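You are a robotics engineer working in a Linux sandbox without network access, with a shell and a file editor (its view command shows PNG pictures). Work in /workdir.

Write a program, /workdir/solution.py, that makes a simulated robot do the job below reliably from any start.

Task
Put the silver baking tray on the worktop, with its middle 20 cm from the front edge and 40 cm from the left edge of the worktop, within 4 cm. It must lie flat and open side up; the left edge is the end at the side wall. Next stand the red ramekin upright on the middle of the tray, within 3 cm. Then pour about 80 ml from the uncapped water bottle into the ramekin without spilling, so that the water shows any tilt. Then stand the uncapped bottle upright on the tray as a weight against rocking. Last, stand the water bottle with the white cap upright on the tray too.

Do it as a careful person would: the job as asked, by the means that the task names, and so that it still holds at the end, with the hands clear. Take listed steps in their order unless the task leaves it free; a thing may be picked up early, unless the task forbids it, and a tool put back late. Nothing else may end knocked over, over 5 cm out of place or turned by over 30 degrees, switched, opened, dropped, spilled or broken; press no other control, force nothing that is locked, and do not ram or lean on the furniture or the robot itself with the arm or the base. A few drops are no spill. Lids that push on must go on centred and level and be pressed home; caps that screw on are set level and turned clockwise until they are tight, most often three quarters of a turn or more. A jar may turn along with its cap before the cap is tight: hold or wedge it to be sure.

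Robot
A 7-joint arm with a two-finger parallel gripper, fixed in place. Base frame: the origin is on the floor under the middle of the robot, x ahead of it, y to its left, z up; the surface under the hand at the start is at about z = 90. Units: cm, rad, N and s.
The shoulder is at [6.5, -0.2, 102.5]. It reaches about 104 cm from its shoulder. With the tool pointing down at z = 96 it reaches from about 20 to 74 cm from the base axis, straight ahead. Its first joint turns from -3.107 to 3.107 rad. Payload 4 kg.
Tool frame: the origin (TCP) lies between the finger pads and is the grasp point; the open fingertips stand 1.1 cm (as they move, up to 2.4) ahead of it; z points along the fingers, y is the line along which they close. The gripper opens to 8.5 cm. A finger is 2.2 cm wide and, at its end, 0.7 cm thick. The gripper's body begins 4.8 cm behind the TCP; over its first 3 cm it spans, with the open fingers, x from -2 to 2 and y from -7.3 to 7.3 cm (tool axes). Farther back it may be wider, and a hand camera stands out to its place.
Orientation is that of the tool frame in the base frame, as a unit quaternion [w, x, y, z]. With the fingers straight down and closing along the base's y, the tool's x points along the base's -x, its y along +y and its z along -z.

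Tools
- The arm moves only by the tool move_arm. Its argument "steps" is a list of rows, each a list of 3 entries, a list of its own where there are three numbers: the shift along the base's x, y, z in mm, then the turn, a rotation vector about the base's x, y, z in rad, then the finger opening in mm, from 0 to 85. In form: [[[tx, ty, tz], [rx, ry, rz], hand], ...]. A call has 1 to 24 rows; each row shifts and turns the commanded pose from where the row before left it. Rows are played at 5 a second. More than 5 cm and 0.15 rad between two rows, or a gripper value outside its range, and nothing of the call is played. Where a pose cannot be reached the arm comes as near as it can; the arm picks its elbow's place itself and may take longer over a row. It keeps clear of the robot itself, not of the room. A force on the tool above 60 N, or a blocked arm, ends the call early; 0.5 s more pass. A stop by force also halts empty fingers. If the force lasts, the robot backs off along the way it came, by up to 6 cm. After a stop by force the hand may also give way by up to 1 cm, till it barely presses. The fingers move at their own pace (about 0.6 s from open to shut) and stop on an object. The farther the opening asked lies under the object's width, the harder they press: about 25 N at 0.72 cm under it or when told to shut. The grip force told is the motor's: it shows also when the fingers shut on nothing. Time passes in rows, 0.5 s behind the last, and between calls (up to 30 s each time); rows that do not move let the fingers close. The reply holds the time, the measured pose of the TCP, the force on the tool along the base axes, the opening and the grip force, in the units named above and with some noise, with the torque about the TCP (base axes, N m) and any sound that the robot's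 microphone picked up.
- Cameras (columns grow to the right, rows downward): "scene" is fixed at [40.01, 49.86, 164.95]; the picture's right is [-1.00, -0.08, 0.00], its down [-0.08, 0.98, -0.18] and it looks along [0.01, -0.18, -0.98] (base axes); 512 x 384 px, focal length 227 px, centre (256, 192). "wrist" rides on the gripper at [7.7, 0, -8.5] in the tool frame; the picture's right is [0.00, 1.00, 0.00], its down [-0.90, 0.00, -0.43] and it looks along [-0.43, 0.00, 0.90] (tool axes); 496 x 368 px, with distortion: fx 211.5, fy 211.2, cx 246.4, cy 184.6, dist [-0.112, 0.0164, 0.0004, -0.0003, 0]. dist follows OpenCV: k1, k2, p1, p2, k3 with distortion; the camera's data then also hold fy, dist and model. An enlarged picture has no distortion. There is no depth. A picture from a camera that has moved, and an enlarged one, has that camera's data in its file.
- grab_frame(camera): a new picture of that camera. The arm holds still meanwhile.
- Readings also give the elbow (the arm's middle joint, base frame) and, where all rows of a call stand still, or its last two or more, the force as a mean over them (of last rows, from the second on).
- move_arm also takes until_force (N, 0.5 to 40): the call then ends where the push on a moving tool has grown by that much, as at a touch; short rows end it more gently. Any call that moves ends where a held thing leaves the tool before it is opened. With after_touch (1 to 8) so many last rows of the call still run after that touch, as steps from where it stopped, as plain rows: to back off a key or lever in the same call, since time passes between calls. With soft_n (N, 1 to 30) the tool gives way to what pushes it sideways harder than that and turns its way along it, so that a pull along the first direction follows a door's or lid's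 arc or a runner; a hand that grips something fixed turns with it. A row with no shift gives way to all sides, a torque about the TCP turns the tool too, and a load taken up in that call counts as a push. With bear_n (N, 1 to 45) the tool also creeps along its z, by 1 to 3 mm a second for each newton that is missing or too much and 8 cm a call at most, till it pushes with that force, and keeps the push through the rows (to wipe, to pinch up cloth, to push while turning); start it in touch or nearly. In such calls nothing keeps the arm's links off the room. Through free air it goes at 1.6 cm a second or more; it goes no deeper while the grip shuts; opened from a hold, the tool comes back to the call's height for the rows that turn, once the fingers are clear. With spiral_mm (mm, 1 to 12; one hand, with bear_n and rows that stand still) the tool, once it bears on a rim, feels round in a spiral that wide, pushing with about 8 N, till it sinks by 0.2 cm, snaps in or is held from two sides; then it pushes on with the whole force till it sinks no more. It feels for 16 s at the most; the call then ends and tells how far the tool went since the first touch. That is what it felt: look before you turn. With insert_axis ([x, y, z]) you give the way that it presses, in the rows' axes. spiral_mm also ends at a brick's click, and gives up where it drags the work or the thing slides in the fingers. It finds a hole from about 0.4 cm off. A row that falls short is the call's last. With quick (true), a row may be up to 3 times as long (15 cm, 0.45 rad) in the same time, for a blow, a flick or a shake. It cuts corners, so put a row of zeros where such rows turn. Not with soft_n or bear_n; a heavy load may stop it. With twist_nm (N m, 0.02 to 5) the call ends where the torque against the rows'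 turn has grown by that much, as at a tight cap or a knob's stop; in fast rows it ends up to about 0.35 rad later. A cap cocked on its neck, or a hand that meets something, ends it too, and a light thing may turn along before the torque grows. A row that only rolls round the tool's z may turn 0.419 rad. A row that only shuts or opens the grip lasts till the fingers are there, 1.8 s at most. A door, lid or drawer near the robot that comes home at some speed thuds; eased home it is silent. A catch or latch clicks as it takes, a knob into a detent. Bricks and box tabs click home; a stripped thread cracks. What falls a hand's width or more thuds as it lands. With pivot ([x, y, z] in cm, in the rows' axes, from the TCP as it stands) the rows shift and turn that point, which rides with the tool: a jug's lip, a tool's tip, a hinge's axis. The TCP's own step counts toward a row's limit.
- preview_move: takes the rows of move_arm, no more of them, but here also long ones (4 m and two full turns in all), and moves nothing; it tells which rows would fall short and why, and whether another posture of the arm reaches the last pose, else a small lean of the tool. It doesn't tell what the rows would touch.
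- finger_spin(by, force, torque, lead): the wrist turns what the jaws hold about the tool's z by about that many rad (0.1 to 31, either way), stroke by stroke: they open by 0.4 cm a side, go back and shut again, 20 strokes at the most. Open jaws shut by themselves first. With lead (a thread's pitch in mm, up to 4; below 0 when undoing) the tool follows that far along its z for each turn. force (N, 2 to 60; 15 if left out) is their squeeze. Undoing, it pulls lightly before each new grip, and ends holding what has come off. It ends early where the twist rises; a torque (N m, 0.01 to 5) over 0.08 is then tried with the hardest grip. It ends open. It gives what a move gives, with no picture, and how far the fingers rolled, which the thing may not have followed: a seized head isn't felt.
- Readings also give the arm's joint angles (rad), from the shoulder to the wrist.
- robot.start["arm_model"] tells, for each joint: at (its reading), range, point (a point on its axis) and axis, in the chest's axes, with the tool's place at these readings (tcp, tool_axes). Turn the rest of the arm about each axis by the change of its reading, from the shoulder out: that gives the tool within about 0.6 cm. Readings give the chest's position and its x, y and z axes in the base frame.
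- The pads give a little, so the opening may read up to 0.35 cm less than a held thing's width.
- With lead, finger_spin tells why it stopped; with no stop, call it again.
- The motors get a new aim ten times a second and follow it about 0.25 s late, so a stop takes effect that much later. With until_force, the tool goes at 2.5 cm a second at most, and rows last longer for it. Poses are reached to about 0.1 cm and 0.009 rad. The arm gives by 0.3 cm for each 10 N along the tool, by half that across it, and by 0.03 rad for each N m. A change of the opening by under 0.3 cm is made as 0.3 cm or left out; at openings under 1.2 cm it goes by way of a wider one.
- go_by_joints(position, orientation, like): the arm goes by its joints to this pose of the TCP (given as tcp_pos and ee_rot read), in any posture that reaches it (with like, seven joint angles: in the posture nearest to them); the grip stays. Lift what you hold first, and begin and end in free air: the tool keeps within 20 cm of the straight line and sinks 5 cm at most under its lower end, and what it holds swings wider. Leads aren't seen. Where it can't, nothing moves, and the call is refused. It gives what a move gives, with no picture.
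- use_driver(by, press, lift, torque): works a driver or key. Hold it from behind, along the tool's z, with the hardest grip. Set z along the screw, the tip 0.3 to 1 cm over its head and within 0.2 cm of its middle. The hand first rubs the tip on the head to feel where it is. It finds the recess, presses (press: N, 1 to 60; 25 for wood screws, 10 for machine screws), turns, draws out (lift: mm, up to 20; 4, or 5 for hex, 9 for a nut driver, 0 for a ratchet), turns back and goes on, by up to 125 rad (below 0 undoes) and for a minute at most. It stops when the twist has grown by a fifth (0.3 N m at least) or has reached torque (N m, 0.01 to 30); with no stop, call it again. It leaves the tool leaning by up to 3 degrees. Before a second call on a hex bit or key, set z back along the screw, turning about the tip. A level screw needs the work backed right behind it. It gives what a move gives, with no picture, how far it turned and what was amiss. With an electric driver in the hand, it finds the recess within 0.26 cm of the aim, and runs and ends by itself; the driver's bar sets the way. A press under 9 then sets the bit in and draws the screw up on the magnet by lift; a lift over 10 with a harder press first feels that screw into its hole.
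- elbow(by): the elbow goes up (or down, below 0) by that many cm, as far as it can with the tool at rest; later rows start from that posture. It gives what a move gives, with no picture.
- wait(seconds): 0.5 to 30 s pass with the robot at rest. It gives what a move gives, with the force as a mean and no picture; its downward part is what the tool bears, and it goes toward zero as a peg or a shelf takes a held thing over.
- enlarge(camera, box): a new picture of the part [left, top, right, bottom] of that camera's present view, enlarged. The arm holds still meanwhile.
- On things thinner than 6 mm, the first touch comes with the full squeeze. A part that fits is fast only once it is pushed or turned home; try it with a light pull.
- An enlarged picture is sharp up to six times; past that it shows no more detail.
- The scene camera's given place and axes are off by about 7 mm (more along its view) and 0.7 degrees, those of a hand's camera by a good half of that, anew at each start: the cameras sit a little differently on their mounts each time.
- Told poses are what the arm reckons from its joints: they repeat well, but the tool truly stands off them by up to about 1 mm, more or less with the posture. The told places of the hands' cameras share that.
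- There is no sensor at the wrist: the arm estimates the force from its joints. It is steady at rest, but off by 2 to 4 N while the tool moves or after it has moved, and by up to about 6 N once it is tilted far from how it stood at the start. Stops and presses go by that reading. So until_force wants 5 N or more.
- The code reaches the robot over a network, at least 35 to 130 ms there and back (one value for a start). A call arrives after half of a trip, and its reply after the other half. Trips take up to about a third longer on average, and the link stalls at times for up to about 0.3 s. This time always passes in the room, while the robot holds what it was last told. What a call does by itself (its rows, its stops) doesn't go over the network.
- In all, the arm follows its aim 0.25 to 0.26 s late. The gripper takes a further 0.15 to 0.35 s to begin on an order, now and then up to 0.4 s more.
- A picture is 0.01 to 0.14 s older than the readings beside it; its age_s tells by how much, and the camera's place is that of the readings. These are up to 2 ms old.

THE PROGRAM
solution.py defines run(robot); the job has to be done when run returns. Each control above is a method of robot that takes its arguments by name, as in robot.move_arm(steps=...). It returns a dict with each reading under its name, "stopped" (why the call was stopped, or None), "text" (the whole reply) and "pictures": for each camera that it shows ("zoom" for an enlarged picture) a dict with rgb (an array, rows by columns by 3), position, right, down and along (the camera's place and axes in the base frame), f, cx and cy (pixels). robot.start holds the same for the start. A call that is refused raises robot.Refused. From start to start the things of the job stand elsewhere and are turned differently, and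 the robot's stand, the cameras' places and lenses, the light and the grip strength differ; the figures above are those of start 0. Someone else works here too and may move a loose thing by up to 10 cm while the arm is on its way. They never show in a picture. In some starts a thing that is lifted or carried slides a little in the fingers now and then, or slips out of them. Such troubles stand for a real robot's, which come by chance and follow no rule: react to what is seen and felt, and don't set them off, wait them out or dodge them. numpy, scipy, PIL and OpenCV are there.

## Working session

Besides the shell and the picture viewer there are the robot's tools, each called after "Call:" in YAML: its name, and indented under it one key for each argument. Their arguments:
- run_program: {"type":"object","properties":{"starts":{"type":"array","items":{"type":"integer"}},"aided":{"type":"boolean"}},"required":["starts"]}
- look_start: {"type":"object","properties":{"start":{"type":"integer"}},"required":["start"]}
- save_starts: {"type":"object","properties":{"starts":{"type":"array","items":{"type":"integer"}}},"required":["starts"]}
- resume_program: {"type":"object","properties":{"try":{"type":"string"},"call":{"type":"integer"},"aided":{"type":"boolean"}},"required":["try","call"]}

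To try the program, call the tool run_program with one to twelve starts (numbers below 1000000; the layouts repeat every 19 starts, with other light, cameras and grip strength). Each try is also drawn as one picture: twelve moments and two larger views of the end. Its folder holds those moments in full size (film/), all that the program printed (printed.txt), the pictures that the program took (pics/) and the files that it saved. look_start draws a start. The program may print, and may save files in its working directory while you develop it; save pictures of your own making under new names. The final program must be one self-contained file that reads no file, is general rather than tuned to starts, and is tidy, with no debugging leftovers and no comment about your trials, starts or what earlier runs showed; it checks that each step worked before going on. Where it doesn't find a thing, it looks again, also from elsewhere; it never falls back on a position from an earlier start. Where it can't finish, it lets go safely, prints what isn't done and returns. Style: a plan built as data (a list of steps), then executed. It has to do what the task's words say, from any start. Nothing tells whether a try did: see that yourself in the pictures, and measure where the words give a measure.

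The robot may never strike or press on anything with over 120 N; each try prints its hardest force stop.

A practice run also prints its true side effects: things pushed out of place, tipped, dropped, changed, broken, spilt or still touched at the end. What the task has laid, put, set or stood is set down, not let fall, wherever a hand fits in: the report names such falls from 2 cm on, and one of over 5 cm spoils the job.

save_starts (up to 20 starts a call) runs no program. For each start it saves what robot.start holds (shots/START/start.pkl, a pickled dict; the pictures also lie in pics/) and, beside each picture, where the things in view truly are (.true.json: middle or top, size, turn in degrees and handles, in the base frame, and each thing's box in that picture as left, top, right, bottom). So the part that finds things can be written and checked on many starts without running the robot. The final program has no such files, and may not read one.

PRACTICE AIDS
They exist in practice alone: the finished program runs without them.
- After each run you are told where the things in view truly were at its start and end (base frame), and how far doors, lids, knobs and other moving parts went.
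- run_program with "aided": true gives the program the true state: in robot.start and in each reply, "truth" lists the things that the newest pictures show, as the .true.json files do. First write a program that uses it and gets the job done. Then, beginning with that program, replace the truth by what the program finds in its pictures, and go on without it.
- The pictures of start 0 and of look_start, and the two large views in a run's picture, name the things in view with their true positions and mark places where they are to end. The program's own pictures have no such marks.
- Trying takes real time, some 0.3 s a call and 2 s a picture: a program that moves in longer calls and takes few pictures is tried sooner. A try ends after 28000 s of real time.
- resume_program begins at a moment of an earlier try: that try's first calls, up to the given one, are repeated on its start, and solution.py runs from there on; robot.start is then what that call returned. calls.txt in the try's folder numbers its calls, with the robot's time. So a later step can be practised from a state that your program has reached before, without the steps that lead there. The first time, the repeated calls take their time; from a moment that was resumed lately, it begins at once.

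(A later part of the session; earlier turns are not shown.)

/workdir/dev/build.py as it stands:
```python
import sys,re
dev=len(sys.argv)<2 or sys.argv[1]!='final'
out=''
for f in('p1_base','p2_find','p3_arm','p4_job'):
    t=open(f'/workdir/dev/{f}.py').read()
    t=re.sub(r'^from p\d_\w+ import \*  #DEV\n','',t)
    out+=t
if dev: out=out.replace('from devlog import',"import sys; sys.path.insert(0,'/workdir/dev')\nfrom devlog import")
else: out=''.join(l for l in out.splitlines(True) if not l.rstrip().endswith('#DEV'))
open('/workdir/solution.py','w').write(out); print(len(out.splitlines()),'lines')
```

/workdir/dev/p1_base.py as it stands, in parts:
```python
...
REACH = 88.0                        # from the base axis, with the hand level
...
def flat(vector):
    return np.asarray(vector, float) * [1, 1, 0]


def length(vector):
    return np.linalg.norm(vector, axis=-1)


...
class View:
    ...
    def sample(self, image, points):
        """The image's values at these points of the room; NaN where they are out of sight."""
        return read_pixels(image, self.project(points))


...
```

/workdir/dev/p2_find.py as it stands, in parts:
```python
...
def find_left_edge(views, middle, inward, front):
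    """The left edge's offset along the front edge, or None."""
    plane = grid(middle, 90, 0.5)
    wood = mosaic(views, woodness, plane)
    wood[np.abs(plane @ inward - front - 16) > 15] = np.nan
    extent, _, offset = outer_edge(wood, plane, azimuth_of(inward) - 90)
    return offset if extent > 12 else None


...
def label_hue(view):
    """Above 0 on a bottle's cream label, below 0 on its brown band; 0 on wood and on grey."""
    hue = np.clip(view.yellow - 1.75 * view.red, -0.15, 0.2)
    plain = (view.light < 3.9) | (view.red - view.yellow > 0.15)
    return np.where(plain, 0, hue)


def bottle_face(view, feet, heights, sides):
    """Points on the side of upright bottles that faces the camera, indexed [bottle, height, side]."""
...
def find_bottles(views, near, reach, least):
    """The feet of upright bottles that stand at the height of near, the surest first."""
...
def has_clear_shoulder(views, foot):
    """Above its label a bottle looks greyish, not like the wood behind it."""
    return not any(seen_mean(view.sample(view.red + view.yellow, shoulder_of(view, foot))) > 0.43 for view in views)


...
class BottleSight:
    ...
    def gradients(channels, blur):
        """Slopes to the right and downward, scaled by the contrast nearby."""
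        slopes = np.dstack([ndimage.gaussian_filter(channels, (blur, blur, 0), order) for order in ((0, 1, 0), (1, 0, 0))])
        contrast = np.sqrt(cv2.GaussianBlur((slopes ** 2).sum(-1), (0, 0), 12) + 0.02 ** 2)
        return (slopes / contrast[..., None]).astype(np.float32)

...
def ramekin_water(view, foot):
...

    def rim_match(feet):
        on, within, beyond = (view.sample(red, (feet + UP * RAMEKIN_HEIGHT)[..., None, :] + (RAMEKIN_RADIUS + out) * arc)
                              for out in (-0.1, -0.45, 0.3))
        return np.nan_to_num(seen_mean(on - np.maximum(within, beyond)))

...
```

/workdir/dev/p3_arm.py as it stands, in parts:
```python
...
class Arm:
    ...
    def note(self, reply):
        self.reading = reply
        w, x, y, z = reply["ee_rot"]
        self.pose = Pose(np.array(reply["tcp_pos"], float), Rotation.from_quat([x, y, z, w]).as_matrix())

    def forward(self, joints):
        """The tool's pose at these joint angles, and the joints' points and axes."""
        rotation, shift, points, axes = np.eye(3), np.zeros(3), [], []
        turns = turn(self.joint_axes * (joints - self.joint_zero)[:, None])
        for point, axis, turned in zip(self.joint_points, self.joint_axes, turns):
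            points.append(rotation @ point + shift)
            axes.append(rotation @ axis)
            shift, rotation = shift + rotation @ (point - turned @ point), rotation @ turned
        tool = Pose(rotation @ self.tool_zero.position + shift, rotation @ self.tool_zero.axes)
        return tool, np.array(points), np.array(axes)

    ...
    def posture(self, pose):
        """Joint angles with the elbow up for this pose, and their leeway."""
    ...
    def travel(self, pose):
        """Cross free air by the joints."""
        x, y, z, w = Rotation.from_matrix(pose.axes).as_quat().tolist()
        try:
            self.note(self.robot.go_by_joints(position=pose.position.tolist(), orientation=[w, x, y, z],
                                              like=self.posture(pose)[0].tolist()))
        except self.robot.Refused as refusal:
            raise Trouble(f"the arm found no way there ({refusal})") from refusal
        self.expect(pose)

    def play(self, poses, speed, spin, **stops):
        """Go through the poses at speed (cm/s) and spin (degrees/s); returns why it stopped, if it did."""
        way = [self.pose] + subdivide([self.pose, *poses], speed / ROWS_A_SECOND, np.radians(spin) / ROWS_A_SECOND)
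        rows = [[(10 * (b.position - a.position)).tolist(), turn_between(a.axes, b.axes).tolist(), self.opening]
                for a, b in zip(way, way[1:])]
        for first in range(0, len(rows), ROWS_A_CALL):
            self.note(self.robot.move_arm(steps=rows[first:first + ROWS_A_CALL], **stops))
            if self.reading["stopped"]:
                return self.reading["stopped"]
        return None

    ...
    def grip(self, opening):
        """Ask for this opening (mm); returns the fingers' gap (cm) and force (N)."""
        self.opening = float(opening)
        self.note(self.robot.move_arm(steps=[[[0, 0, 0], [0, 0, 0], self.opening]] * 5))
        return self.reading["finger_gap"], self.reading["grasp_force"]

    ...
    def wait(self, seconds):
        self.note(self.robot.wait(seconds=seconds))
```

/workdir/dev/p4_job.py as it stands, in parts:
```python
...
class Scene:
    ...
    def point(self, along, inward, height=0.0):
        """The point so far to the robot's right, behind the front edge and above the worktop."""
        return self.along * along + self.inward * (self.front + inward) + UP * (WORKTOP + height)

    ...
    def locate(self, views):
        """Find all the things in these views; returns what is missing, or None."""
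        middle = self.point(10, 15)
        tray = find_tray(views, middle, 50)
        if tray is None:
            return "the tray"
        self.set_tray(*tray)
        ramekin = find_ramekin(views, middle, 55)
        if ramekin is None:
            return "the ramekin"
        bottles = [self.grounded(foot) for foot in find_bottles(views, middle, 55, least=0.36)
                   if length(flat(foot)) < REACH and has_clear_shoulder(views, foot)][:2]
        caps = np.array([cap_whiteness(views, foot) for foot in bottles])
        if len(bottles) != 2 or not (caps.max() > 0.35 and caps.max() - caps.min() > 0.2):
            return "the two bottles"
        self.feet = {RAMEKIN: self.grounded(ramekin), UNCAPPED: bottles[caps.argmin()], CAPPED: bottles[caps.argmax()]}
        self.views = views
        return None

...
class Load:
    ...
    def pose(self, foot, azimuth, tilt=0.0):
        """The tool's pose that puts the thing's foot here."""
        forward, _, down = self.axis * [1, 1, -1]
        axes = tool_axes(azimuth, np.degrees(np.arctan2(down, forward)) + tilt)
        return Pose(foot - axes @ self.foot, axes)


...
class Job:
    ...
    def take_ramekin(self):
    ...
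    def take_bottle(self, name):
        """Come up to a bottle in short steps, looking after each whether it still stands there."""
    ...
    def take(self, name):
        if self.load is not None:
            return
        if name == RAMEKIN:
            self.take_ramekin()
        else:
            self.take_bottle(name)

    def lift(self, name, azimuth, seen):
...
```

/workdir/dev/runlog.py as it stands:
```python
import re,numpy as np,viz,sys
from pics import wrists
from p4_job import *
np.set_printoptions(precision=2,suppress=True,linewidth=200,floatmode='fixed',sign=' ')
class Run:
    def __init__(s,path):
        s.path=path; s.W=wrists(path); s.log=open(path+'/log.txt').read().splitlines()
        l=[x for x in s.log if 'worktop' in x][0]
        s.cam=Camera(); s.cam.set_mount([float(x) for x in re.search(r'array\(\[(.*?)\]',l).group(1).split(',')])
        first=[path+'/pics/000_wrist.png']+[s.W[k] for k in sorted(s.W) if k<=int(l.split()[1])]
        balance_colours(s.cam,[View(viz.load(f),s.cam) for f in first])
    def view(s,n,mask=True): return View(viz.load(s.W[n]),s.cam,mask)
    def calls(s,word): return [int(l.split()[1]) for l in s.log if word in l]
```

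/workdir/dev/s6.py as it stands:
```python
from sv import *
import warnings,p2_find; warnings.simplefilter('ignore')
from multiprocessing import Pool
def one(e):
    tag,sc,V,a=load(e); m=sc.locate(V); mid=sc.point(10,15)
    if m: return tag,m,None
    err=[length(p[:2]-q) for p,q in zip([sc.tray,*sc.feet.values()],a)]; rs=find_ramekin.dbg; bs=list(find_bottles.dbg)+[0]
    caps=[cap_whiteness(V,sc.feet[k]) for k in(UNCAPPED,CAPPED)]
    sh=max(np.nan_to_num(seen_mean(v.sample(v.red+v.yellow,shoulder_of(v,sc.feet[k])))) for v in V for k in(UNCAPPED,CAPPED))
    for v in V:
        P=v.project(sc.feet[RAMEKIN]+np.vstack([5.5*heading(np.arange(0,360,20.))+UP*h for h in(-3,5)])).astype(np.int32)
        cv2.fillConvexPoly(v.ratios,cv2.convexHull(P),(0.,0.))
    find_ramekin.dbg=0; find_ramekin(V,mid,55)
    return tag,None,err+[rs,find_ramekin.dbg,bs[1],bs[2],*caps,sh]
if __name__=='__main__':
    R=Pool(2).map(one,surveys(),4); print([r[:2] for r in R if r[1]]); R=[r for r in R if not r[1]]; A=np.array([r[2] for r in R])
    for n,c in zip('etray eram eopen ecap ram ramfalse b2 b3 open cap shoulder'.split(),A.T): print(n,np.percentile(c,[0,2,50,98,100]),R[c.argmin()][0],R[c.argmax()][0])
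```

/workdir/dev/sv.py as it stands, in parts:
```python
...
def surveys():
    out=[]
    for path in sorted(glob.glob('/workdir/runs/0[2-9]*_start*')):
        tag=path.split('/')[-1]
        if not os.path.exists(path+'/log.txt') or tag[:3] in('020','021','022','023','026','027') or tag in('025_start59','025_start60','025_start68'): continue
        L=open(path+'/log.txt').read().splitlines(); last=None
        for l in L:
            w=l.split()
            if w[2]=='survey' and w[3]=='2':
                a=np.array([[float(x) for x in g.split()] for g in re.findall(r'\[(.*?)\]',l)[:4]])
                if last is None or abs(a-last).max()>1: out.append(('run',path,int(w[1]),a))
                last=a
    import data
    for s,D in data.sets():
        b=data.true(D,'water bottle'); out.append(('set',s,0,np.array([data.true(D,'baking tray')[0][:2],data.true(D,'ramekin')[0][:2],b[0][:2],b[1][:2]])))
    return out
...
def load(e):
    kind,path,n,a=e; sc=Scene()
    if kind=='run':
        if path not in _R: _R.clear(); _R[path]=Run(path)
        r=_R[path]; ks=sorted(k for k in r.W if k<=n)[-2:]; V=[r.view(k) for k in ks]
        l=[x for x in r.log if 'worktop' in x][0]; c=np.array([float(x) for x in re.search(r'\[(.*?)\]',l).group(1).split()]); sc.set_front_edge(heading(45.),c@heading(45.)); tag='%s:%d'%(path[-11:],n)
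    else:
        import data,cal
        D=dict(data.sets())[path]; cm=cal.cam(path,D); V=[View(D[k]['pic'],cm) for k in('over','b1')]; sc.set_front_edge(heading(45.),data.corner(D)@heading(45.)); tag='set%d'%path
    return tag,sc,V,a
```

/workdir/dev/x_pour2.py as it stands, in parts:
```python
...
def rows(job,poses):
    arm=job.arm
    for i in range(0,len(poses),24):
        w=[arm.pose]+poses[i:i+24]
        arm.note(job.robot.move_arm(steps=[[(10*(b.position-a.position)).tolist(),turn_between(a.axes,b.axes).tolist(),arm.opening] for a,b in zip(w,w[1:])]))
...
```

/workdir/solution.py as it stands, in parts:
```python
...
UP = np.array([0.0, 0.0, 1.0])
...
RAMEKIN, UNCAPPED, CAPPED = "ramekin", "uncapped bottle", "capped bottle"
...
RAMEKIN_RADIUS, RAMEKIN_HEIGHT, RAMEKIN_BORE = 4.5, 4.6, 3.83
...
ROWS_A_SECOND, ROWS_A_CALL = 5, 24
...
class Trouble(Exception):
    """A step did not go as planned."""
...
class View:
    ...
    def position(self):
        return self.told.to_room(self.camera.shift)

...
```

View /tmp/a.png

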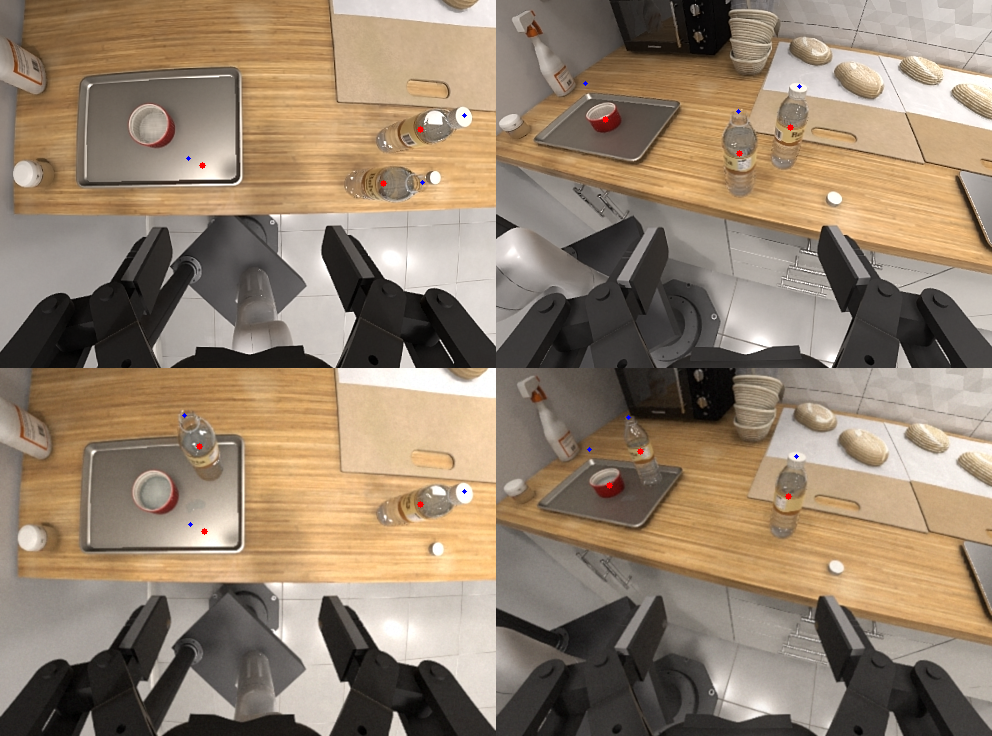

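```bash
cd /workdir/dev; python3 - <<'E'
t=open('sv.py').read()
t=t.replace("if not os.path.exists(path+'/log.txt') or tag[:3] in('020',","if not os.path.exists(path+'/log.txt') or tag[:3] in('035','036','037','038','020',")
t=t.replace("""            if w[2]=='survey' and w[3]=='2':
""","""            if w[2]=='survey':
                if w[3]!='2': w[1]=str(int(w[1])-2*(int(w[3])-2)); last=None
""").replace("tag='%s:%d'%(path[-11:],n)","tag='%s:%d'%(path.split('/')[-1],n)")
open('sv.py','w').write(t)
E
python3 - <<'E'
import sys; sys.path.insert(0,'/workdir/dev')
from sv import *
import warnings; warnings.simplefilter('ignore')
for r,n in(('039_start211',47),('034_start777777',150),('039_start204',11)):
    tag,sc,V,_=load(('run','/workdir/runs/'+r,n,None))
    for f in find_bottles(V,sc.point(10,15),55,.36):
        v=V[1]
        for hs in(np.arange(9.6,12.3,.3),np.arange(8.1,8.8,.15)):
            P=bottle_face(v,f,hs,np.arange(-2.4,2.5,.3)).reshape(-1,3); print(tag,f[:2],'h',hs[0],*[(n,np.nanpercentile(v.sample(im,P),[20,50,80])) for n,im in(('red',v.red),('yel',v.yellow),('hue',label_hue(v)),('L',v.light))])
E
```

```text
039_start211:47 [ 22.54  30.11] h 9.6 ('red', array([ 1.25,  1.39,  1.47])) ('yel', array([ 0.11,  0.14,  0.17])) ('hue', array([ 0.00,  0.00,  0.00])) ('L', array([ 3.49,  3.56,  3.69]))
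039_start211:47 [ 22.54  30.11] h 8.1 ('red', array([ 0.14,  0.15,  0.16])) ('yel', array([ 0.06,  0.07,  0.07])) ('hue', array([-0.15, -0.15, -0.15])) ('L', array([ 4.33,  4.37,  4.41]))
039_start211:47 [ 43.26   4.34] h 9.6 ('red', array([ 0.02,  0.08,  0.12])) ('yel', array([ 0.03,  0.24,  0.35])) ('hue', array([-0.01,  0.08,  0.16])) ('L', array([ 4.94,  5.06,  5.20]))
039_start211:47 [ 43.26   4.34] h 8.1 ('red', array([ 0.27,  0.30,  0.34])) ('yel', array([ 0.35,  0.43,  0.52])) ('hue', array([-0.14, -0.11, -0.04])) ('L', array([ 4.41,  4.48,  4.60]))
039_start211:47 [ 56.43   5.66] h 9.6 ('red', array([ 0.12,  0.13,  0.17])) ('yel', array([ 0.33,  0.38,  0.40])) ('hue', array([ 0.08,  0.12,  0.16])) ('L', array([ 4.79,  5.02,  5.06]))
039_start211:47 [ 56.43   5.66] h 8.1 ('red', array([ 0.27,  0.36,  0.40])) ('yel', array([ 0.41,  0.58,  0.67])) ('hue', array([-0.09, -0.07, -0.04])) ('L', array([ 4.36,  4.41,  4.71]))
034_start777777:150 [ 26.16  33.99] h 9.6 ('red', array([ 1.28,  1.42,  1.53])) ('yel', array([ 0.10,  0.14,  0.19])) ('hue', array([ 0.00,  0.00,  0.00])) ('L', array([ 3.35,  3.45,  3.61]))
034_start777777:150 [ 26.16  33.99] h 8.1 ('red', array([ 0.12,  0.14,  0.15])) ('yel', array([ 0.05,  0.07,  0.08])) ('hue', array([-0.15, -0.15, -0.13])) ('L', array([ 4.23,  4.27,  4.31]))
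034_start777777:150 [ 36.26  46.06] h 9.6 ('red', array([ 0.04,  0.09,  0.12])) ('yel', array([ 0.07,  0.26,  0.33])) ('hue', array([-0.01,  0.06,  0.15])) ('L', array([ 4.82,  4.95,  5.10]))
034_start777777:150 [ 36.26  46.06] h 8.1 ('red', array([ 0.17,  0.23,  0.30])) ('yel', array([ 0.22,  0.32,  0.45])) ('hue', array([-0.10, -0.07, -0.06])) ('L', array([ 4.37,  4.57,  4.72]))
034_start777777:150 [ 58.90   9.50] h 9.6 ('red', array([ 0.05,  0.11,  0.12])) ('yel', array([ 0.06,  0.31,  0.37])) ('hue', array([-0.02,  0.10,  0.16])) ('L', array([ 4.97,  5.00,  5.14]))
034_start777777:150 [ 58.90   9.50] h 8.1 ('red', array([ 0.25,  0.32,  0.36])) ('yel', array([ 0.37,  0.50,  0.61])) ('hue', array([-0.08, -0.05, -0.01])) ('L', array([ 4.37,  4.48,  4.65]))
039_start204:11 [ 61.80  21.24] h 9.6 ('red', array([ 0.15,  0.16,  0.18])) ('yel', array([ 0.37,  0.39,  0.42])) ('hue', array([ 0.10,  0.11,  0.13])) ('L', array([ 4.81,  4.95,  5.04]))
039_start204:11 [ 61.80  21.24] h 8.1 ('red', array([ 0.20,  0.24,  0.29])) ('yel', array([ 0.25,  0.33,  0.41])) ('hue', array([-0.12, -0.10, -0.08])) ('L', array([ 4.65,  4.80,  4.91]))
039_start204:11 [ 46.79  16.29] h 9.6 ('red', array([ 0.08,  0.09,  0.11])) ('yel', array([ 0.15,  0.31,  0.33])) ('hue', array([ 0.02,  0.12,  0.15])) ('L', array([ 5.01,  5.10,  5.13]))
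039_start204:11 [ 46.79  16.29] h 8.1 ('red', array([ 0.19,  0.23,  0.27])) ('yel', array([ 0.22,  0.31,  0.40])) ('hue', array([-0.13, -0.10, -0.07])) ('L', array([ 4.64,  4.76,  4.90]))
```

```bash
cd /workdir/dev; python3 - <<'E'
t=open('p2_find.py').read()
t=t.replace('''    hue = np.clip(view.yellow - 1.75 * view.red, -0.15, 0.2)
''','''    hue = np.clip(view.yellow - 1.75 * view.red, -0.15, 0.2) * np.clip((view.yellow - 0.08) / 0.1, 0, 1)
''')
open('p2_find.py','w').write(t)
t=open('s6.py').read()
t=t.replace("bs=list(find_bottles.dbg)+[0]","F=find_bottles(V,mid,55,.3); ok=[min(length(f[:2]-q) for q in a[2:])<2.5 for f in F]; bs=[0,min(s for s,o in zip(find_bottles.dbg,ok) if o),max([s for s,o,f in zip(find_bottles.dbg,ok,F) if not o and length(flat(f))<REACH and has_clear_shoulder(V,f)],default=0)]")
open('s6.py','w').write(t)
E
time python3 s6.py
```

```text
Traceback (most recent call last):
  File "/workdir/dev/s6.py", line 16, in <module>
    R=Pool(2).map(one,surveys(),4); print([r[:2] for r in R if r[1]]); R=[r for r in R if not r[1]]; A=np.array([r[2] for r in R])
                      ~~~~~~~^^
  File "/workdir/dev/sv.py", line 13, in surveys
    if w[3]!='2': w[1]=str(int(w[1])-2*(int(w[3])-2)); last=None
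                                        ~~~^^^^^^
ValueError: invalid literal for int() with base 10: 'misses'

real	0m0.438s
user	0m0.573s
sys	0m0.060s
```

```bash
cd /workdir/dev; sed -i "s/if w\[2\]=='survey':/if w[2]=='survey' and w[3].isdigit():/" sv.py; time python3 s6.py
```

```text
[]
etray [ 0.00  0.00  0.01  0.59  0.82] 028_start60:123 set43
eram [ 0.00  0.00  0.01  0.20  0.30] 030_start67:11 set52
eopen [ 0.00  0.00  0.06  0.27  0.32] 039_start202:11 set46
ecap [ 0.00  0.00  0.06  0.97  1.59] 034_start123:47 030_start70:188
ram [ 0.22  0.25  0.33  0.42  0.44] 024_start58:43 set49
ramfalse [ 0.00  0.00  0.00  0.12  0.14] 024_start58:11 030_start69:183
b2 [ 0.41  0.49  0.66  0.75  0.76] set40 028_start60:123
b3 [ 0.00  0.00  0.00  0.00  0.36] 024_start58:11 set56
open [-1.44 -0.86 -0.09  0.35  0.36] 039_start201:167 039_start209:47
cap [ 0.57  0.62  0.85  0.93  0.96] 034_start123:196 set46
shoulder [ 0.21  0.24  0.27  0.33  0.35] set40 028_start60:123
real	1m0.641s
user	1m52.522s
sys	0m6.363s
```

```bash
cd /workdir/dev; python3 - <<'E'
def sub(f,*pairs):
    t=open(f).read()
    for a,b in pairs:
        assert t.count(a)==1,(f,a,t.count(a))
        t=t.replace(a,b)
    open(f,'w').write(t)
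sub('p4_job.py',('caps.max() > 0.35','caps.max() > 0.4'))
sub('p3_arm.py',
('''    def forward(self, joints):''','''    def call(self, control, **arguments):
        try:
            self.note(control(**arguments))
        except self.robot.Refused as refusal:
            raise Trouble(f"the robot refused a move: {refusal}") from refusal

    def forward(self, joints):'''),
('''        try:
            self.note(self.robot.go_by_joints(position=pose.position.tolist(), orientation=[w, x, y, z],
                                              like=self.posture(pose)[0].tolist()))
        except self.robot.Refused as refusal:
            raise Trouble(f"the arm found no way there ({refusal})") from refusal
''','''        self.call(self.robot.go_by_joints, position=pose.position.tolist(), orientation=[w, x, y, z],
                  like=self.posture(pose)[0].tolist())
'''),
('self.note(self.robot.move_arm(steps=rows[first:first + ROWS_A_CALL], **stops))','self.call(self.robot.move_arm, steps=rows[first:first + ROWS_A_CALL], **stops)'),
('self.note(self.robot.move_arm(steps=[[[0, 0, 0], [0, 0, 0], self.opening]] * 5))','self.call(self.robot.move_arm, steps=[[[0, 0, 0], [0, 0, 0], self.opening]] * 5)'),
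('self.note(self.robot.wait(seconds=seconds))','self.call(self.robot.wait, seconds=seconds)'))
sub('p2_find.py',
('''    wood[np.abs(plane @ inward - front - 16) > 15] = np.nan
''','''    wood[np.abs(plane @ inward - front - 16) > 15] = np.nan
    if not (wood > 0.5).any():
        return None
'''),
('''        slopes = np.dstack([ndimage.gaussian_filter(channels, (blur, blur, 0), order) for order in ((0, 1, 0), (1, 0, 0))])
''','''        slopes = np.dstack([ndimage.gaussian_filter(channels, (blur, blur, 0), order)
                            for order in ((0, 1, 0), (1, 0, 0))])
'''),
('''    def rim_match(feet):
        on, within, beyond = (view.sample(red, (feet + UP * RAMEKIN_HEIGHT)[..., None, :] + (RAMEKIN_RADIUS + out) * arc)
                              for out in (-0.1, -0.45, 0.3))
''','''    def rim_match(feet):
        middles = feet[..., None, :] + UP * RAMEKIN_HEIGHT
        on, within, beyond = (view.sample(red, middles + (RAMEKIN_RADIUS + out) * arc) for out in (-0.1, -0.45, 0.3))
'''))
E
python3 build.py final; cd ..; awk 'length>120{print FILENAME": "FNR": "length}' solution.py; python3 -m pyflakes solution.py 2>&1 | head; grep -n "dbg\|LOG\|DEV" solution.py; tail -75 solution.py
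```

```text
1484 lines
python3.13: No module named pyflakes

# ---------------------------------------------------------------- the plan

def tray_in_place(job):
    return length(job.scene.tray - job.scene.tray_goal) < 2.5


def ramekin_in_place(job):
    return length(flat(job.scene.feet[RAMEKIN] - job.scene.tray)) < 2.0


def enough_water(job):
    return job.water is not None and job.water.poured > WATER_ML - 9


def stand_on_tray(name, *spots):
    """The spots are given along and across the tray from its middle, the best one first."""
    return lambda job: job.bring(name, [job.scene.tray_point(*spot) for spot in spots])


def stands_on_tray(name):
    return lambda job: job.load is None and job.scene.within_rim(job.scene.feet[name]) > 4.0


@dataclass
class Step:
    words: str
    do: callable
    done: callable


PLAN = [
    Step("put the tray in its place", Job.slide_tray, tray_in_place),
    Step("stand the ramekin on the middle of the tray", stand_on_tray(RAMEKIN, (0, 0)), ramekin_in_place),
    Step(f"pour {WATER_ML:.0f} ml into the ramekin", Job.pour, enough_water),
    Step("stand the uncapped bottle on the tray",
         stand_on_tray(UNCAPPED, (11.5, 6), (-11.5, -5), (-11.5, 5), (11.5, -6)), stands_on_tray(UNCAPPED)),
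    Step("stand the capped bottle on the tray",
         stand_on_tray(CAPPED, (12, -6), (-11.5, -5), (11.5, 6), (-11.5, 5)), stands_on_tray(CAPPED)),
]


def attempt(job, words, do):
    """Do one thing. After trouble, get the hand free again and return the trouble."""
    try:
        do(job)
    except Trouble as trouble:
        print(f"Could not yet {words}: {trouble}")
        job.let_go(trouble)
        return trouble
    return None


def run(robot):
    """Do the first step that is not done, look again, and so on till all of them hold."""
    job, undone, tries = Job(robot), PLAN, {step.words: 0 for step in PLAN}
    try:
        job.leave_start()
        job.find_worktop()
        while True:
            if job.load is None:
                job.survey()
            undone = [step for step in PLAN if not step.done(job)]
            if not undone or tries[undone[0].words] == TRIES:
                break
            tries[undone[0].words] += 1
            trouble = attempt(job, undone[0].words, undone[0].do)
            if isinstance(trouble, Blocked) and trouble.by and job.scene.within_rim(job.scene.feet[trouble.by]) < 4.0:
                attempt(job, f"set the {trouble.by} aside", lambda _: job.set_aside(trouble.by))
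    except Trouble as trouble:
        print("Giving up:", trouble)
    if job.load is not None:
        job.let_go(None)
    for step in undone:
        print("Not done:", step.words)
```

```bash
cd /workdir/dev; python3 - <<'E'
t=open('p4_job.py').read()
a='''        if self.load is not None:
            return
        if name == RAMEKIN:
            self.take_ramekin()
        else:
            self.take_bottle(name)
'''
b='''        if self.load is None and name == RAMEKIN:
            self.take_ramekin()
        elif self.load is None:
            self.take_bottle(name)
        elif self.load.name != name:
            raise Trouble(f"the hand still holds the {self.load.name}")
'''
assert a in t; open('p4_job.py','w').write(t.replace(a,b))
E
python3 build.py; cp ../solution.py /workdir/dev/solution_0915_dev.py
```

```text
1520 lines
```

Call:
run_program:
  starts: [60,61,72,212,213,214,215,216,217,218]
  aided: true

```text
start 60: the program ran to its end; ended at 282 s after 173 calls; force stops 0; side effects: none; picture: runs/040_start60/film.png
truly, at the start (base frame, cm): baking tray middle [47.9, 48.2, 90.9], turned 134.0 degrees; worktop end top [28.3, 53.8, 90.0], turned -45.0 degrees; ramekin middle [36.3, 18.7, 92.3], turned 39.0 degrees; baking sheet top [47.9, 48.2, 90.4], turned 134.0 degrees; water bottle middle [46.7, 14.2, 99.6], turned -45.0 degrees; water bottle middle [53.7, 18.7, 99.6], turned -42.0 degrees; bottle cap middle [53.7, 18.7, 108.9], turned -42.0 degrees; bottle cap middle [62.2, -5.6, 90.7], turned -45.0 degrees
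truly, at the end (base frame, cm): baking tray middle [24.2, 49.5, 90.9], turned 135.0 degrees; worktop end top [28.3, 53.8, 90.0], turned -45.0 degrees; ramekin middle [24.0, 49.2, 92.7], turned 37.0 degrees; baking sheet top [24.2, 49.5, 90.4], turned 135.0 degrees; water bottle middle [36.5, 45.1, 100.0], turned -16.0 degrees; water bottle middle [28.5, 36.4, 100.0], turned -1.0 degrees; bottle cap middle [28.5, 36.4, 109.3], turned -1.0 degrees; dial middle [-4.3, 63.6, 94.8], turned to 0.0 degrees (shut 0.0, open 355.0); kitchen timer middle [-4.3, 63.6, 91.7], turned -30.0 degrees
truly, parts that move: dial turns from 0 (shut) to 355 (open) degrees: 0 at the start, 0 to 0 on the way, 0 at the end; top tool unit drawer slides from 0 (shut) to 475 (open) mm: 0 at the start, 0 to 0 on the way, 0 at the end; microwave timer dial turns from 0 (shut) to 300 (open) degrees: 0 at the start, 0 to 0 on the way, 0 at the end; microwave power dial turns from 0 (shut) to 180 (open) degrees: 180 at the start, 180 to 180 on the way, 180 at the end
Could not yet stand the ramekin on the middle of the tray: the ramekin is no longer where it was
Skipped a view: the robot refused a move: it found no way there; nothing moved
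poured: tilt 79.8 gives 64, waterline 84, bottle 84

start 61: the program ran to its end; ended at 257 s after 177 calls; force stops 0; side effects: none; picture: runs/040_start61/film.png
truly, at the start (base frame, cm): baking tray middle [50.2, 50.2, 90.9], turned -45.0 degrees; worktop end top [31.8, 57.3, 90.0], turned -45.0 degrees; ramekin middle [41.7, 25.9, 92.3], turned -79.0 degrees; baking sheet top [50.2, 50.2, 90.4], turned -45.0 degrees; water bottle middle [51.2, 15.3, 99.6], turned 170.0 degrees; water bottle middle [63.9, 18.3, 99.6], turned 14.0 degrees; bottle cap middle [63.9, 18.3, 108.9], turned 14.0 degrees
truly, at the end (base frame, cm): baking tray middle [27.7, 53.0, 90.9], turned -45.0 degrees; worktop end top [31.8, 57.3, 90.0], turned -45.0 degrees; ramekin middle [27.7, 52.6, 92.7], turned -79.0 degrees; baking sheet top [27.7, 53.0, 90.4], turned -45.0 degrees; water bottle middle [40.1, 48.7, 100.0], turned -163.0 degrees; water bottle middle [32.1, 39.9, 100.0], turned 50.0 degrees; bottle cap middle [32.1, 39.9, 109.3], turned 50.0 degrees; dial middle [-0.7, 67.2, 94.8], turned to 0.0 degrees (shut 0.0, open 355.0)
truly, parts that move: dial turns from 0 (shut) to 355 (open) degrees: 0 at the start, 0 to 0 on the way, 0 at the end; top tool unit drawer slides from 0 (shut) to 475 (open) mm: 0 at the start, 0 to 0 on the way, 0 at the end; microwave timer dial turns from 0 (shut) to 300 (open) degrees: 0 at the start, 0 to 0 on the way, 0 at the end
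poured: tilt 81.1 gives 82, waterline 76, bottle 82

start 72: the program ran to its end; ended at 266 s after 172 calls; force stops 0; side effects: none; picture: runs/040_start72/film.png
truly, at the start (base frame, cm): baking tray middle [44.5, 50.1, 90.9], turned -45.0 degrees; worktop end top [28.3, 53.7, 90.0], turned -45.0 degrees; ramekin middle [34.2, 20.9, 92.3], turned 173.0 degrees; baking sheet top [44.5, 50.1, 90.4], turned -45.0 degrees; water bottle middle [47.4, 7.7, 99.6], turned 60.0 degrees; water bottle middle [62.6, 8.6, 99.6], turned 97.0 degrees; dial middle [-4.2, 63.6, 94.8], turned to 0.0 degrees (shut 0.0, open 355.0); kitchen timer middle [-4.2, 63.6, 91.7], turned -30.0 degrees
truly, at the end (base frame, cm): baking tray middle [24.0, 49.5, 90.9], turned -45.0 degrees; worktop end top [28.3, 53.7, 90.0], turned -45.0 degrees; ramekin middle [24.1, 49.0, 92.7], turned 178.0 degrees; baking sheet top [24.0, 49.5, 90.4], turned -45.0 degrees; water bottle middle [36.6, 45.2, 100.0], turned 97.0 degrees; water bottle middle [28.1, 36.9, 100.0], turned 145.0 degrees; bottle cap middle [28.1, 36.9, 109.3], turned 145.0 degrees; dial middle [-4.2, 63.6, 94.8], turned to 0.0 degrees (shut 0.0, open 355.0)
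truly, parts that move: dial turns from 0 (shut) to 355 (open) degrees: 0 at the start, 0 to 0 on the way, 0 at the end; spray bottle trigger turns from 0 (shut) to 20 (open) degrees: -0 at the start, -0 to -0 on the way, -0 at the end; top tool unit drawer slides from 0 (shut) to 475 (open) mm: 0 at the start, 0 to 0 on the way, 0 at the end; microwave timer dial turns from 0 (shut) to 300 (open) degrees: 0 at the start, 0 to 0 on the way, 0 at the end
poured: tilt 80.8 gives 78, waterline 88, bottle 87
! slip 0.68 [-0.39  0.12  0.21]
! slip 0.59 [-0.74  0.46  3.26]
! slip 0.50 [-1.36  0.76  5.62]

start 212: the program ran to its end; ended at 268 s after 162 calls; force stops 0; side effects: none; picture: runs/040_start212/film.png
truly, at the start (base frame, cm): baking tray middle [47.9, 48.2, 90.9], turned 134.0 degrees; worktop end top [28.3, 53.8, 90.0], turned -45.0 degrees; ramekin middle [36.3, 18.7, 92.3], turned 39.0 degrees; baking sheet top [47.9, 48.2, 90.4], turned 134.0 degrees; water bottle middle [46.7, 14.2, 99.6], turned -45.0 degrees; water bottle middle [53.7, 18.7, 99.6], turned -42.0 degrees; bottle cap middle [53.7, 18.7, 108.9], turned -42.0 degrees; dial middle [-4.3, 63.6, 94.8], turned to 0.0 degrees (shut 0.0, open 355.0); kitchen timer middle [-4.3, 63.6, 91.7], turned -30.0 degrees
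truly, at the end (base frame, cm): baking tray middle [24.1, 49.6, 90.9], turned 135.0 degrees; worktop end top [28.3, 53.8, 90.0], turned -45.0 degrees; ramekin middle [23.9, 49.3, 92.7], turned 39.0 degrees; baking sheet top [24.1, 49.6, 90.4], turned 135.0 degrees; water bottle middle [36.3, 45.5, 100.0], turned -16.0 degrees; water bottle middle [28.3, 36.6, 100.0], turned -1.0 degrees; bottle cap middle [28.3, 36.6, 109.3], turned -1.0 degrees; dial middle [-4.3, 63.6, 94.8], turned to 0.0 degrees (shut 0.0, open 355.0); kitchen timer middle [-4.3, 63.6, 91.7], turned -30.0 degrees
truly, parts that move: dial turns from 0 (shut) to 355 (open) degrees: 0 at the start, 0 to 0 on the way, 0 at the end; top tool unit drawer slides from 0 (shut) to 475 (open) mm: 0 at the start, 0 to 0 on the way, 0 at the end; microwave timer dial turns from 0 (shut) to 300 (open) degrees: 0 at the start, 0 to 0 on the way, 0 at the end; microwave power dial turns from 0 (shut) to 180 (open) degrees: 180 at the start, 180 to 180 on the way, 180 at the end
poured: tilt 80.5 gives 74, waterline 81, bottle 83

start 213: the program ran to its end; ended at 261 s after 170 calls; force stops 0; side effects: none; picture: runs/040_start213/film.png
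truly, at the start (base frame, cm): baking tray middle [50.2, 50.2, 90.9], turned -45.0 degrees; worktop end top [31.8, 57.3, 90.0], turned -45.0 degrees; ramekin middle [41.7, 25.9, 92.3], turned -79.0 degrees; baking sheet top [50.2, 50.2, 90.4], turned -45.0 degrees; water bottle middle [51.2, 15.3, 99.6], turned 170.0 degrees; water bottle middle [63.9, 18.2, 99.6], turned 14.0 degrees
truly, at the end (base frame, cm): baking tray middle [27.9, 53.2, 90.9], turned -45.0 degrees; worktop end top [31.8, 57.3, 90.0], turned -45.0 degrees; ramekin middle [27.7, 53.1, 92.7], turned -82.0 degrees; baking sheet top [27.9, 53.2, 90.4], turned -45.0 degrees; water bottle middle [40.4, 49.3, 100.0], turned -166.0 degrees; water bottle middle [32.4, 40.4, 100.0], turned 55.0 degrees; bottle cap middle [32.4, 40.4, 109.3], turned 55.0 degrees; dial middle [-0.7, 67.2, 94.8], turned to 0.0 degrees (shut 0.0, open 355.0); kitchen timer middle [-0.7, 67.2, 91.7], turned -30.0 degrees
truly, parts that move: dial turns from 0 (shut) to 355 (open) degrees: 0 at the start, 0 to 0 on the way, 0 at the end; spray bottle trigger turns from 0 (shut) to 20 (open) degrees: -0 at the start, -0 to -0 on the way, -0 at the end; top tool unit drawer slides from 0 (shut) to 475 (open) mm: 0 at the start, 0 to 0 on the way, 0 at the end; microwave timer dial turns from 0 (shut) to 300 (open) degrees: 0 at the start, 0 to 0 on the way, 0 at the end; microwave power dial turns from 0 (shut) to 180 (open) degrees: 180 at the start, 180 to 180 on the way, 180 at the end
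poured: tilt 80.5 gives 74, waterline 77, bottle 79
! slip 0.77 [-0.45  0.05 -0.03]

start 214: the program ran to its end; ended at 375 s after 247 calls; force stops 0; side effects: none; picture: runs/040_start214/film.png
truly, at the start (base frame, cm): baking tray middle [46.6, 53.8, 90.9], turned -45.0 degrees; worktop end top [28.3, 60.8, 90.0], turned -45.0 degrees; ramekin middle [35.1, 26.8, 92.3], turned 4.0 degrees; baking sheet top [46.6, 53.8, 90.4], turned -45.0 degrees; water bottle middle [48.6, 13.2, 99.6], turned -125.0 degrees; water bottle middle [69.5, 14.0, 99.6], turned -53.0 degrees; bottle cap middle [69.5, 14.0, 108.9], turned -53.0 degrees
truly, at the end (base frame, cm): baking tray middle [24.3, 56.5, 90.9], turned -45.0 degrees; worktop end top [28.3, 60.8, 90.0], turned -45.0 degrees; ramekin middle [24.3, 56.1, 92.7], turned 6.0 degrees; baking sheet top [24.3, 56.5, 90.4], turned -45.0 degrees; water bottle middle [36.7, 52.2, 100.0], turned -95.0 degrees; water bottle middle [28.7, 43.3, 100.0], turned -11.0 degrees; bottle cap middle [28.7, 43.3, 109.3], turned -11.0 degrees; dial middle [-4.3, 70.7, 94.8], turned to 0.0 degrees (shut 0.0, open 355.0)
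truly, parts that move: dial turns from 0 (shut) to 355 (open) degrees: 0 at the start, 0 to 0 on the way, 0 at the end; top tool unit drawer slides from 0 (shut) to 475 (open) mm: 0 at the start, 0 to 0 on the way, 0 at the end; microwave timer dial turns from 0 (shut) to 300 (open) degrees: 0 at the start, 0 to 0 on the way, 0 at the end
Could not yet stand the ramekin on the middle of the tray: the ramekin is no longer where it was
! slip 0.73 [-0.53  0.38  2.96]
! slip 0.47 [-1.06  1.82 14.28]
poured: tilt 80.1 gives 67, waterline 83, bottle -39
Could not yet pour 80 ml into the ramekin: the bottle has slid too far to pour from it
! lost 0.42
! lost 0.41
poured: tilt 80.8 gives 79, waterline 81, bottle 88

start 215: the program ran to its end; ended at 271 s after 163 calls; force stops 0; side effects: none; picture: runs/040_start215/film.png
truly, at the start (base frame, cm): baking tray middle [46.7, 46.7, 90.9], turned -45.0 degrees; worktop end top [28.3, 53.8, 90.0], turned -45.0 degrees; ramekin middle [38.1, 25.4, 92.3], turned 130.0 degrees; baking sheet top [46.7, 46.7, 90.4], turned -45.0 degrees; water bottle middle [45.1, 7.9, 99.6], turned 110.0 degrees; water bottle middle [61.3, 4.1, 99.6], turned 144.0 degrees; bottle cap middle [61.3, 4.1, 108.9], turned 144.0 degrees; bottle cap middle [62.2, -5.6, 90.7], turned -45.0 degrees
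truly, at the end (base frame, cm): baking tray middle [24.3, 49.3, 90.9], turned -45.0 degrees; worktop end top [28.3, 53.8, 90.0], turned -45.0 degrees; ramekin middle [24.3, 48.7, 92.7], turned 134.0 degrees; baking sheet top [24.3, 49.3, 90.4], turned -45.0 degrees; water bottle middle [36.7, 44.9, 100.0], turned 147.0 degrees; water bottle middle [28.9, 36.0, 100.0], turned -163.0 degrees; bottle cap middle [28.9, 36.0, 109.3], turned -163.0 degrees; dial middle [-4.3, 63.6, 94.8], turned to 0.0 degrees (shut 0.0, open 355.0)
truly, parts that move: dial turns from 0 (shut) to 355 (open) degrees: 0 at the start, 0 to 0 on the way, 0 at the end; top tool unit drawer slides from 0 (shut) to 475 (open) mm: 0 at the start, 0 to 0 on the way, 0 at the end; microwave timer dial turns from 0 (shut) to 300 (open) degrees: 0 at the start, 0 to 0 on the way, 0 at the end; second tool unit drawer slides from 0 (shut) to 475 (open) mm: 0 at the start, 0 to 0 on the way, 0 at the end
! slip 0.79 [-0.37 -0.17  0.55]
poured: tilt 80.4 gives 71, waterline 77, bottle 73

start 216: the program ran to its end; ended at 258 s after 166 calls; force stops 0; side effects: none; picture: runs/040_start216/film.png
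truly, at the start (base frame, cm): baking tray middle [50.2, 50.2, 90.9], turned -45.0 degrees; worktop end top [31.8, 57.3, 90.0], turned -45.0 degrees; ramekin middle [41.1, 19.5, 92.3], turned 119.0 degrees; baking sheet top [50.2, 50.2, 90.4], turned -45.0 degrees; water bottle middle [50.2, 8.2, 99.6], turned -9.0 degrees; water bottle middle [67.1, 11.1, 99.6], turned -3.0 degrees; bottle cap middle [67.1, 11.1, 108.9], turned -3.0 degrees
truly, at the end (base frame, cm): baking tray middle [27.2, 53.4, 90.9], turned -44.0 degrees; worktop end top [31.8, 57.3, 90.0], turned -45.0 degrees; ramekin middle [27.0, 53.2, 92.7], turned 120.0 degrees; baking sheet top [27.2, 53.4, 90.4], turned -44.0 degrees; water bottle middle [39.3, 49.8, 100.0], turned 27.0 degrees; water bottle middle [31.6, 40.6, 100.0], turned 38.0 degrees; bottle cap middle [31.6, 40.6, 109.3], turned 38.0 degrees; dial middle [-0.7, 67.2, 94.8], turned to 0.0 degrees (shut 0.0, open 355.0); kitchen timer middle [-0.7, 67.2, 91.7], turned -30.0 degrees
truly, parts that move: dial turns from 0 (shut) to 355 (open) degrees: 0 at the start, 0 to 0 on the way, 0 at the end; top tool unit drawer slides from 0 (shut) to 475 (open) mm: 0 at the start, 0 to 0 on the way, 0 at the end; microwave timer dial turns from 0 (shut) to 300 (open) degrees: 0 at the start, 0 to 0 on the way, 0 at the end
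! slip 0.73 [-0.4   0.2   3.79]
poured: tilt 79.5 gives 59, waterline 79, bottle 78
! slip 0.65 [-0.74  0.43  5.32]

start 217: the program ran to its end; ended at 260 s after 163 calls; force stops 0; side effects: none; picture: runs/040_start217/film.png
truly, at the start (base frame, cm): baking tray middle [46.7, 39.6, 90.9], turned -45.0 degrees; worktop end top [28.3, 46.7, 90.0], turned -45.0 degrees; ramekin middle [34.1, 10.1, 92.3], turned -19.0 degrees; baking sheet top [46.7, 39.6, 90.4], turned -45.0 degrees; water bottle middle [48.2, 2.8, 99.6], turned 119.0 degrees; water bottle middle [67.4, 0.4, 99.6], turned 97.0 degrees; bottle cap middle [67.4, 0.4, 108.9], turned 97.0 degrees
truly, at the end (base frame, cm): baking tray middle [24.1, 42.6, 90.9], turned -45.0 degrees; worktop end top [28.3, 46.7, 90.0], turned -45.0 degrees; ramekin middle [24.1, 42.3, 92.7], turned -20.0 degrees; baking sheet top [24.1, 42.6, 90.4], turned -45.0 degrees; water bottle middle [36.5, 38.3, 100.0], turned 159.0 degrees; water bottle middle [28.3, 29.6, 100.0], turned 149.0 degrees; bottle cap middle [28.3, 29.6, 109.3], turned 149.0 degrees; dial middle [-4.3, 56.6, 94.8], turned to 0.0 degrees (shut 0.0, open 355.0); kitchen timer middle [-4.3, 56.6, 91.7], turned -30.0 degrees
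truly, parts that move: dial turns from 0 (shut) to 355 (open) degrees: 0 at the start, 0 to 0 on the way, 0 at the end; right tin cupboard door turns from 0 (shut) to 85 (open) degrees: 0 at the start, 0 to 0 on the way, 0 at the end; top tool unit drawer slides from 0 (shut) to 475 (open) mm: 0 at the start, 0 to 0 on the way, 0 at the end; microwave timer dial turns from 0 (shut) to 300 (open) degrees: 0 at the start, 0 to 0 on the way, 0 at the end; second tool unit drawer slides from 0 (shut) to 475 (open) mm: 0 at the start, 0 to 0 on the way, 0 at the end
! slip 0.78 [-0.38  0.17  1.21]
poured: tilt 80.0 gives 67, waterline 76, bottle 73
! slip 0.75 [-0.45  0.06 -0.12]

start 218: the program ran to its end; ended at 275 s after 182 calls; force stops 0; side effects: none; picture: runs/040_start218/film.png
truly, at the start (base frame, cm): baking tray middle [46.7, 46.7, 90.9], turned -45.0 degrees; worktop end top [28.3, 53.7, 90.0], turned -45.0 degrees; ramekin middle [34.3, 22.1, 92.3], turned -103.0 degrees; baking sheet top [46.7, 46.7, 90.4], turned -45.0 degrees; water bottle middle [48.9, 7.1, 99.6], turned -180.0 degrees; water bottle middle [67.6, 3.3, 99.6], turned 178.0 degrees; bottle cap middle [67.6, 3.3, 108.9], turned 178.0 degrees
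truly, at the end (base frame, cm): baking tray middle [24.0, 49.4, 90.9], turned -45.0 degrees; ramekin middle [24.1, 49.2, 92.7], turned -100.0 degrees; baking sheet top [24.0, 49.4, 90.4], turned -45.0 degrees; water bottle middle [36.5, 45.3, 100.0], turned -138.0 degrees; water bottle middle [28.4, 36.5, 100.0], turned -127.0 degrees; bottle cap middle [28.4, 36.5, 109.3], turned -127.0 degrees; dial middle [-4.2, 63.6, 94.8], turned to 0.0 degrees (shut 0.0, open 355.0); kitchen timer middle [-4.2, 63.6, 91.7], turned -30.0 degrees
truly, parts that move: dial turns from 0 (shut) to 355 (open) degrees: 0 at the start, 0 to 0 on the way, 0 at the end; right tin cupboard door turns from 0 (shut) to 85 (open) degrees: 0 at the start, 0 to 0 on the way, 0 at the end; top tool unit drawer slides from 0 (shut) to 475 (open) mm: 0 at the start, 0 to 0 on the way, 0 at the end; microwave timer dial turns from 0 (shut) to 300 (open) degrees: 0 at the start, 0 to 0 on the way, 0 at the end; microwave power dial turns from 0 (shut) to 180 (open) degrees: 180 at the start, 180 to 180 on the way, 180 at the end; second tool unit drawer slides from 0 (shut) to 475 (open) mm: 0 at the start, 0 to 0 on the way, 0 at the end
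Could not yet stand the ramekin on the middle of the tray: the ramekin is no longer where it was
poured: tilt 80.7 gives 78, waterline 86, bottle 85
```

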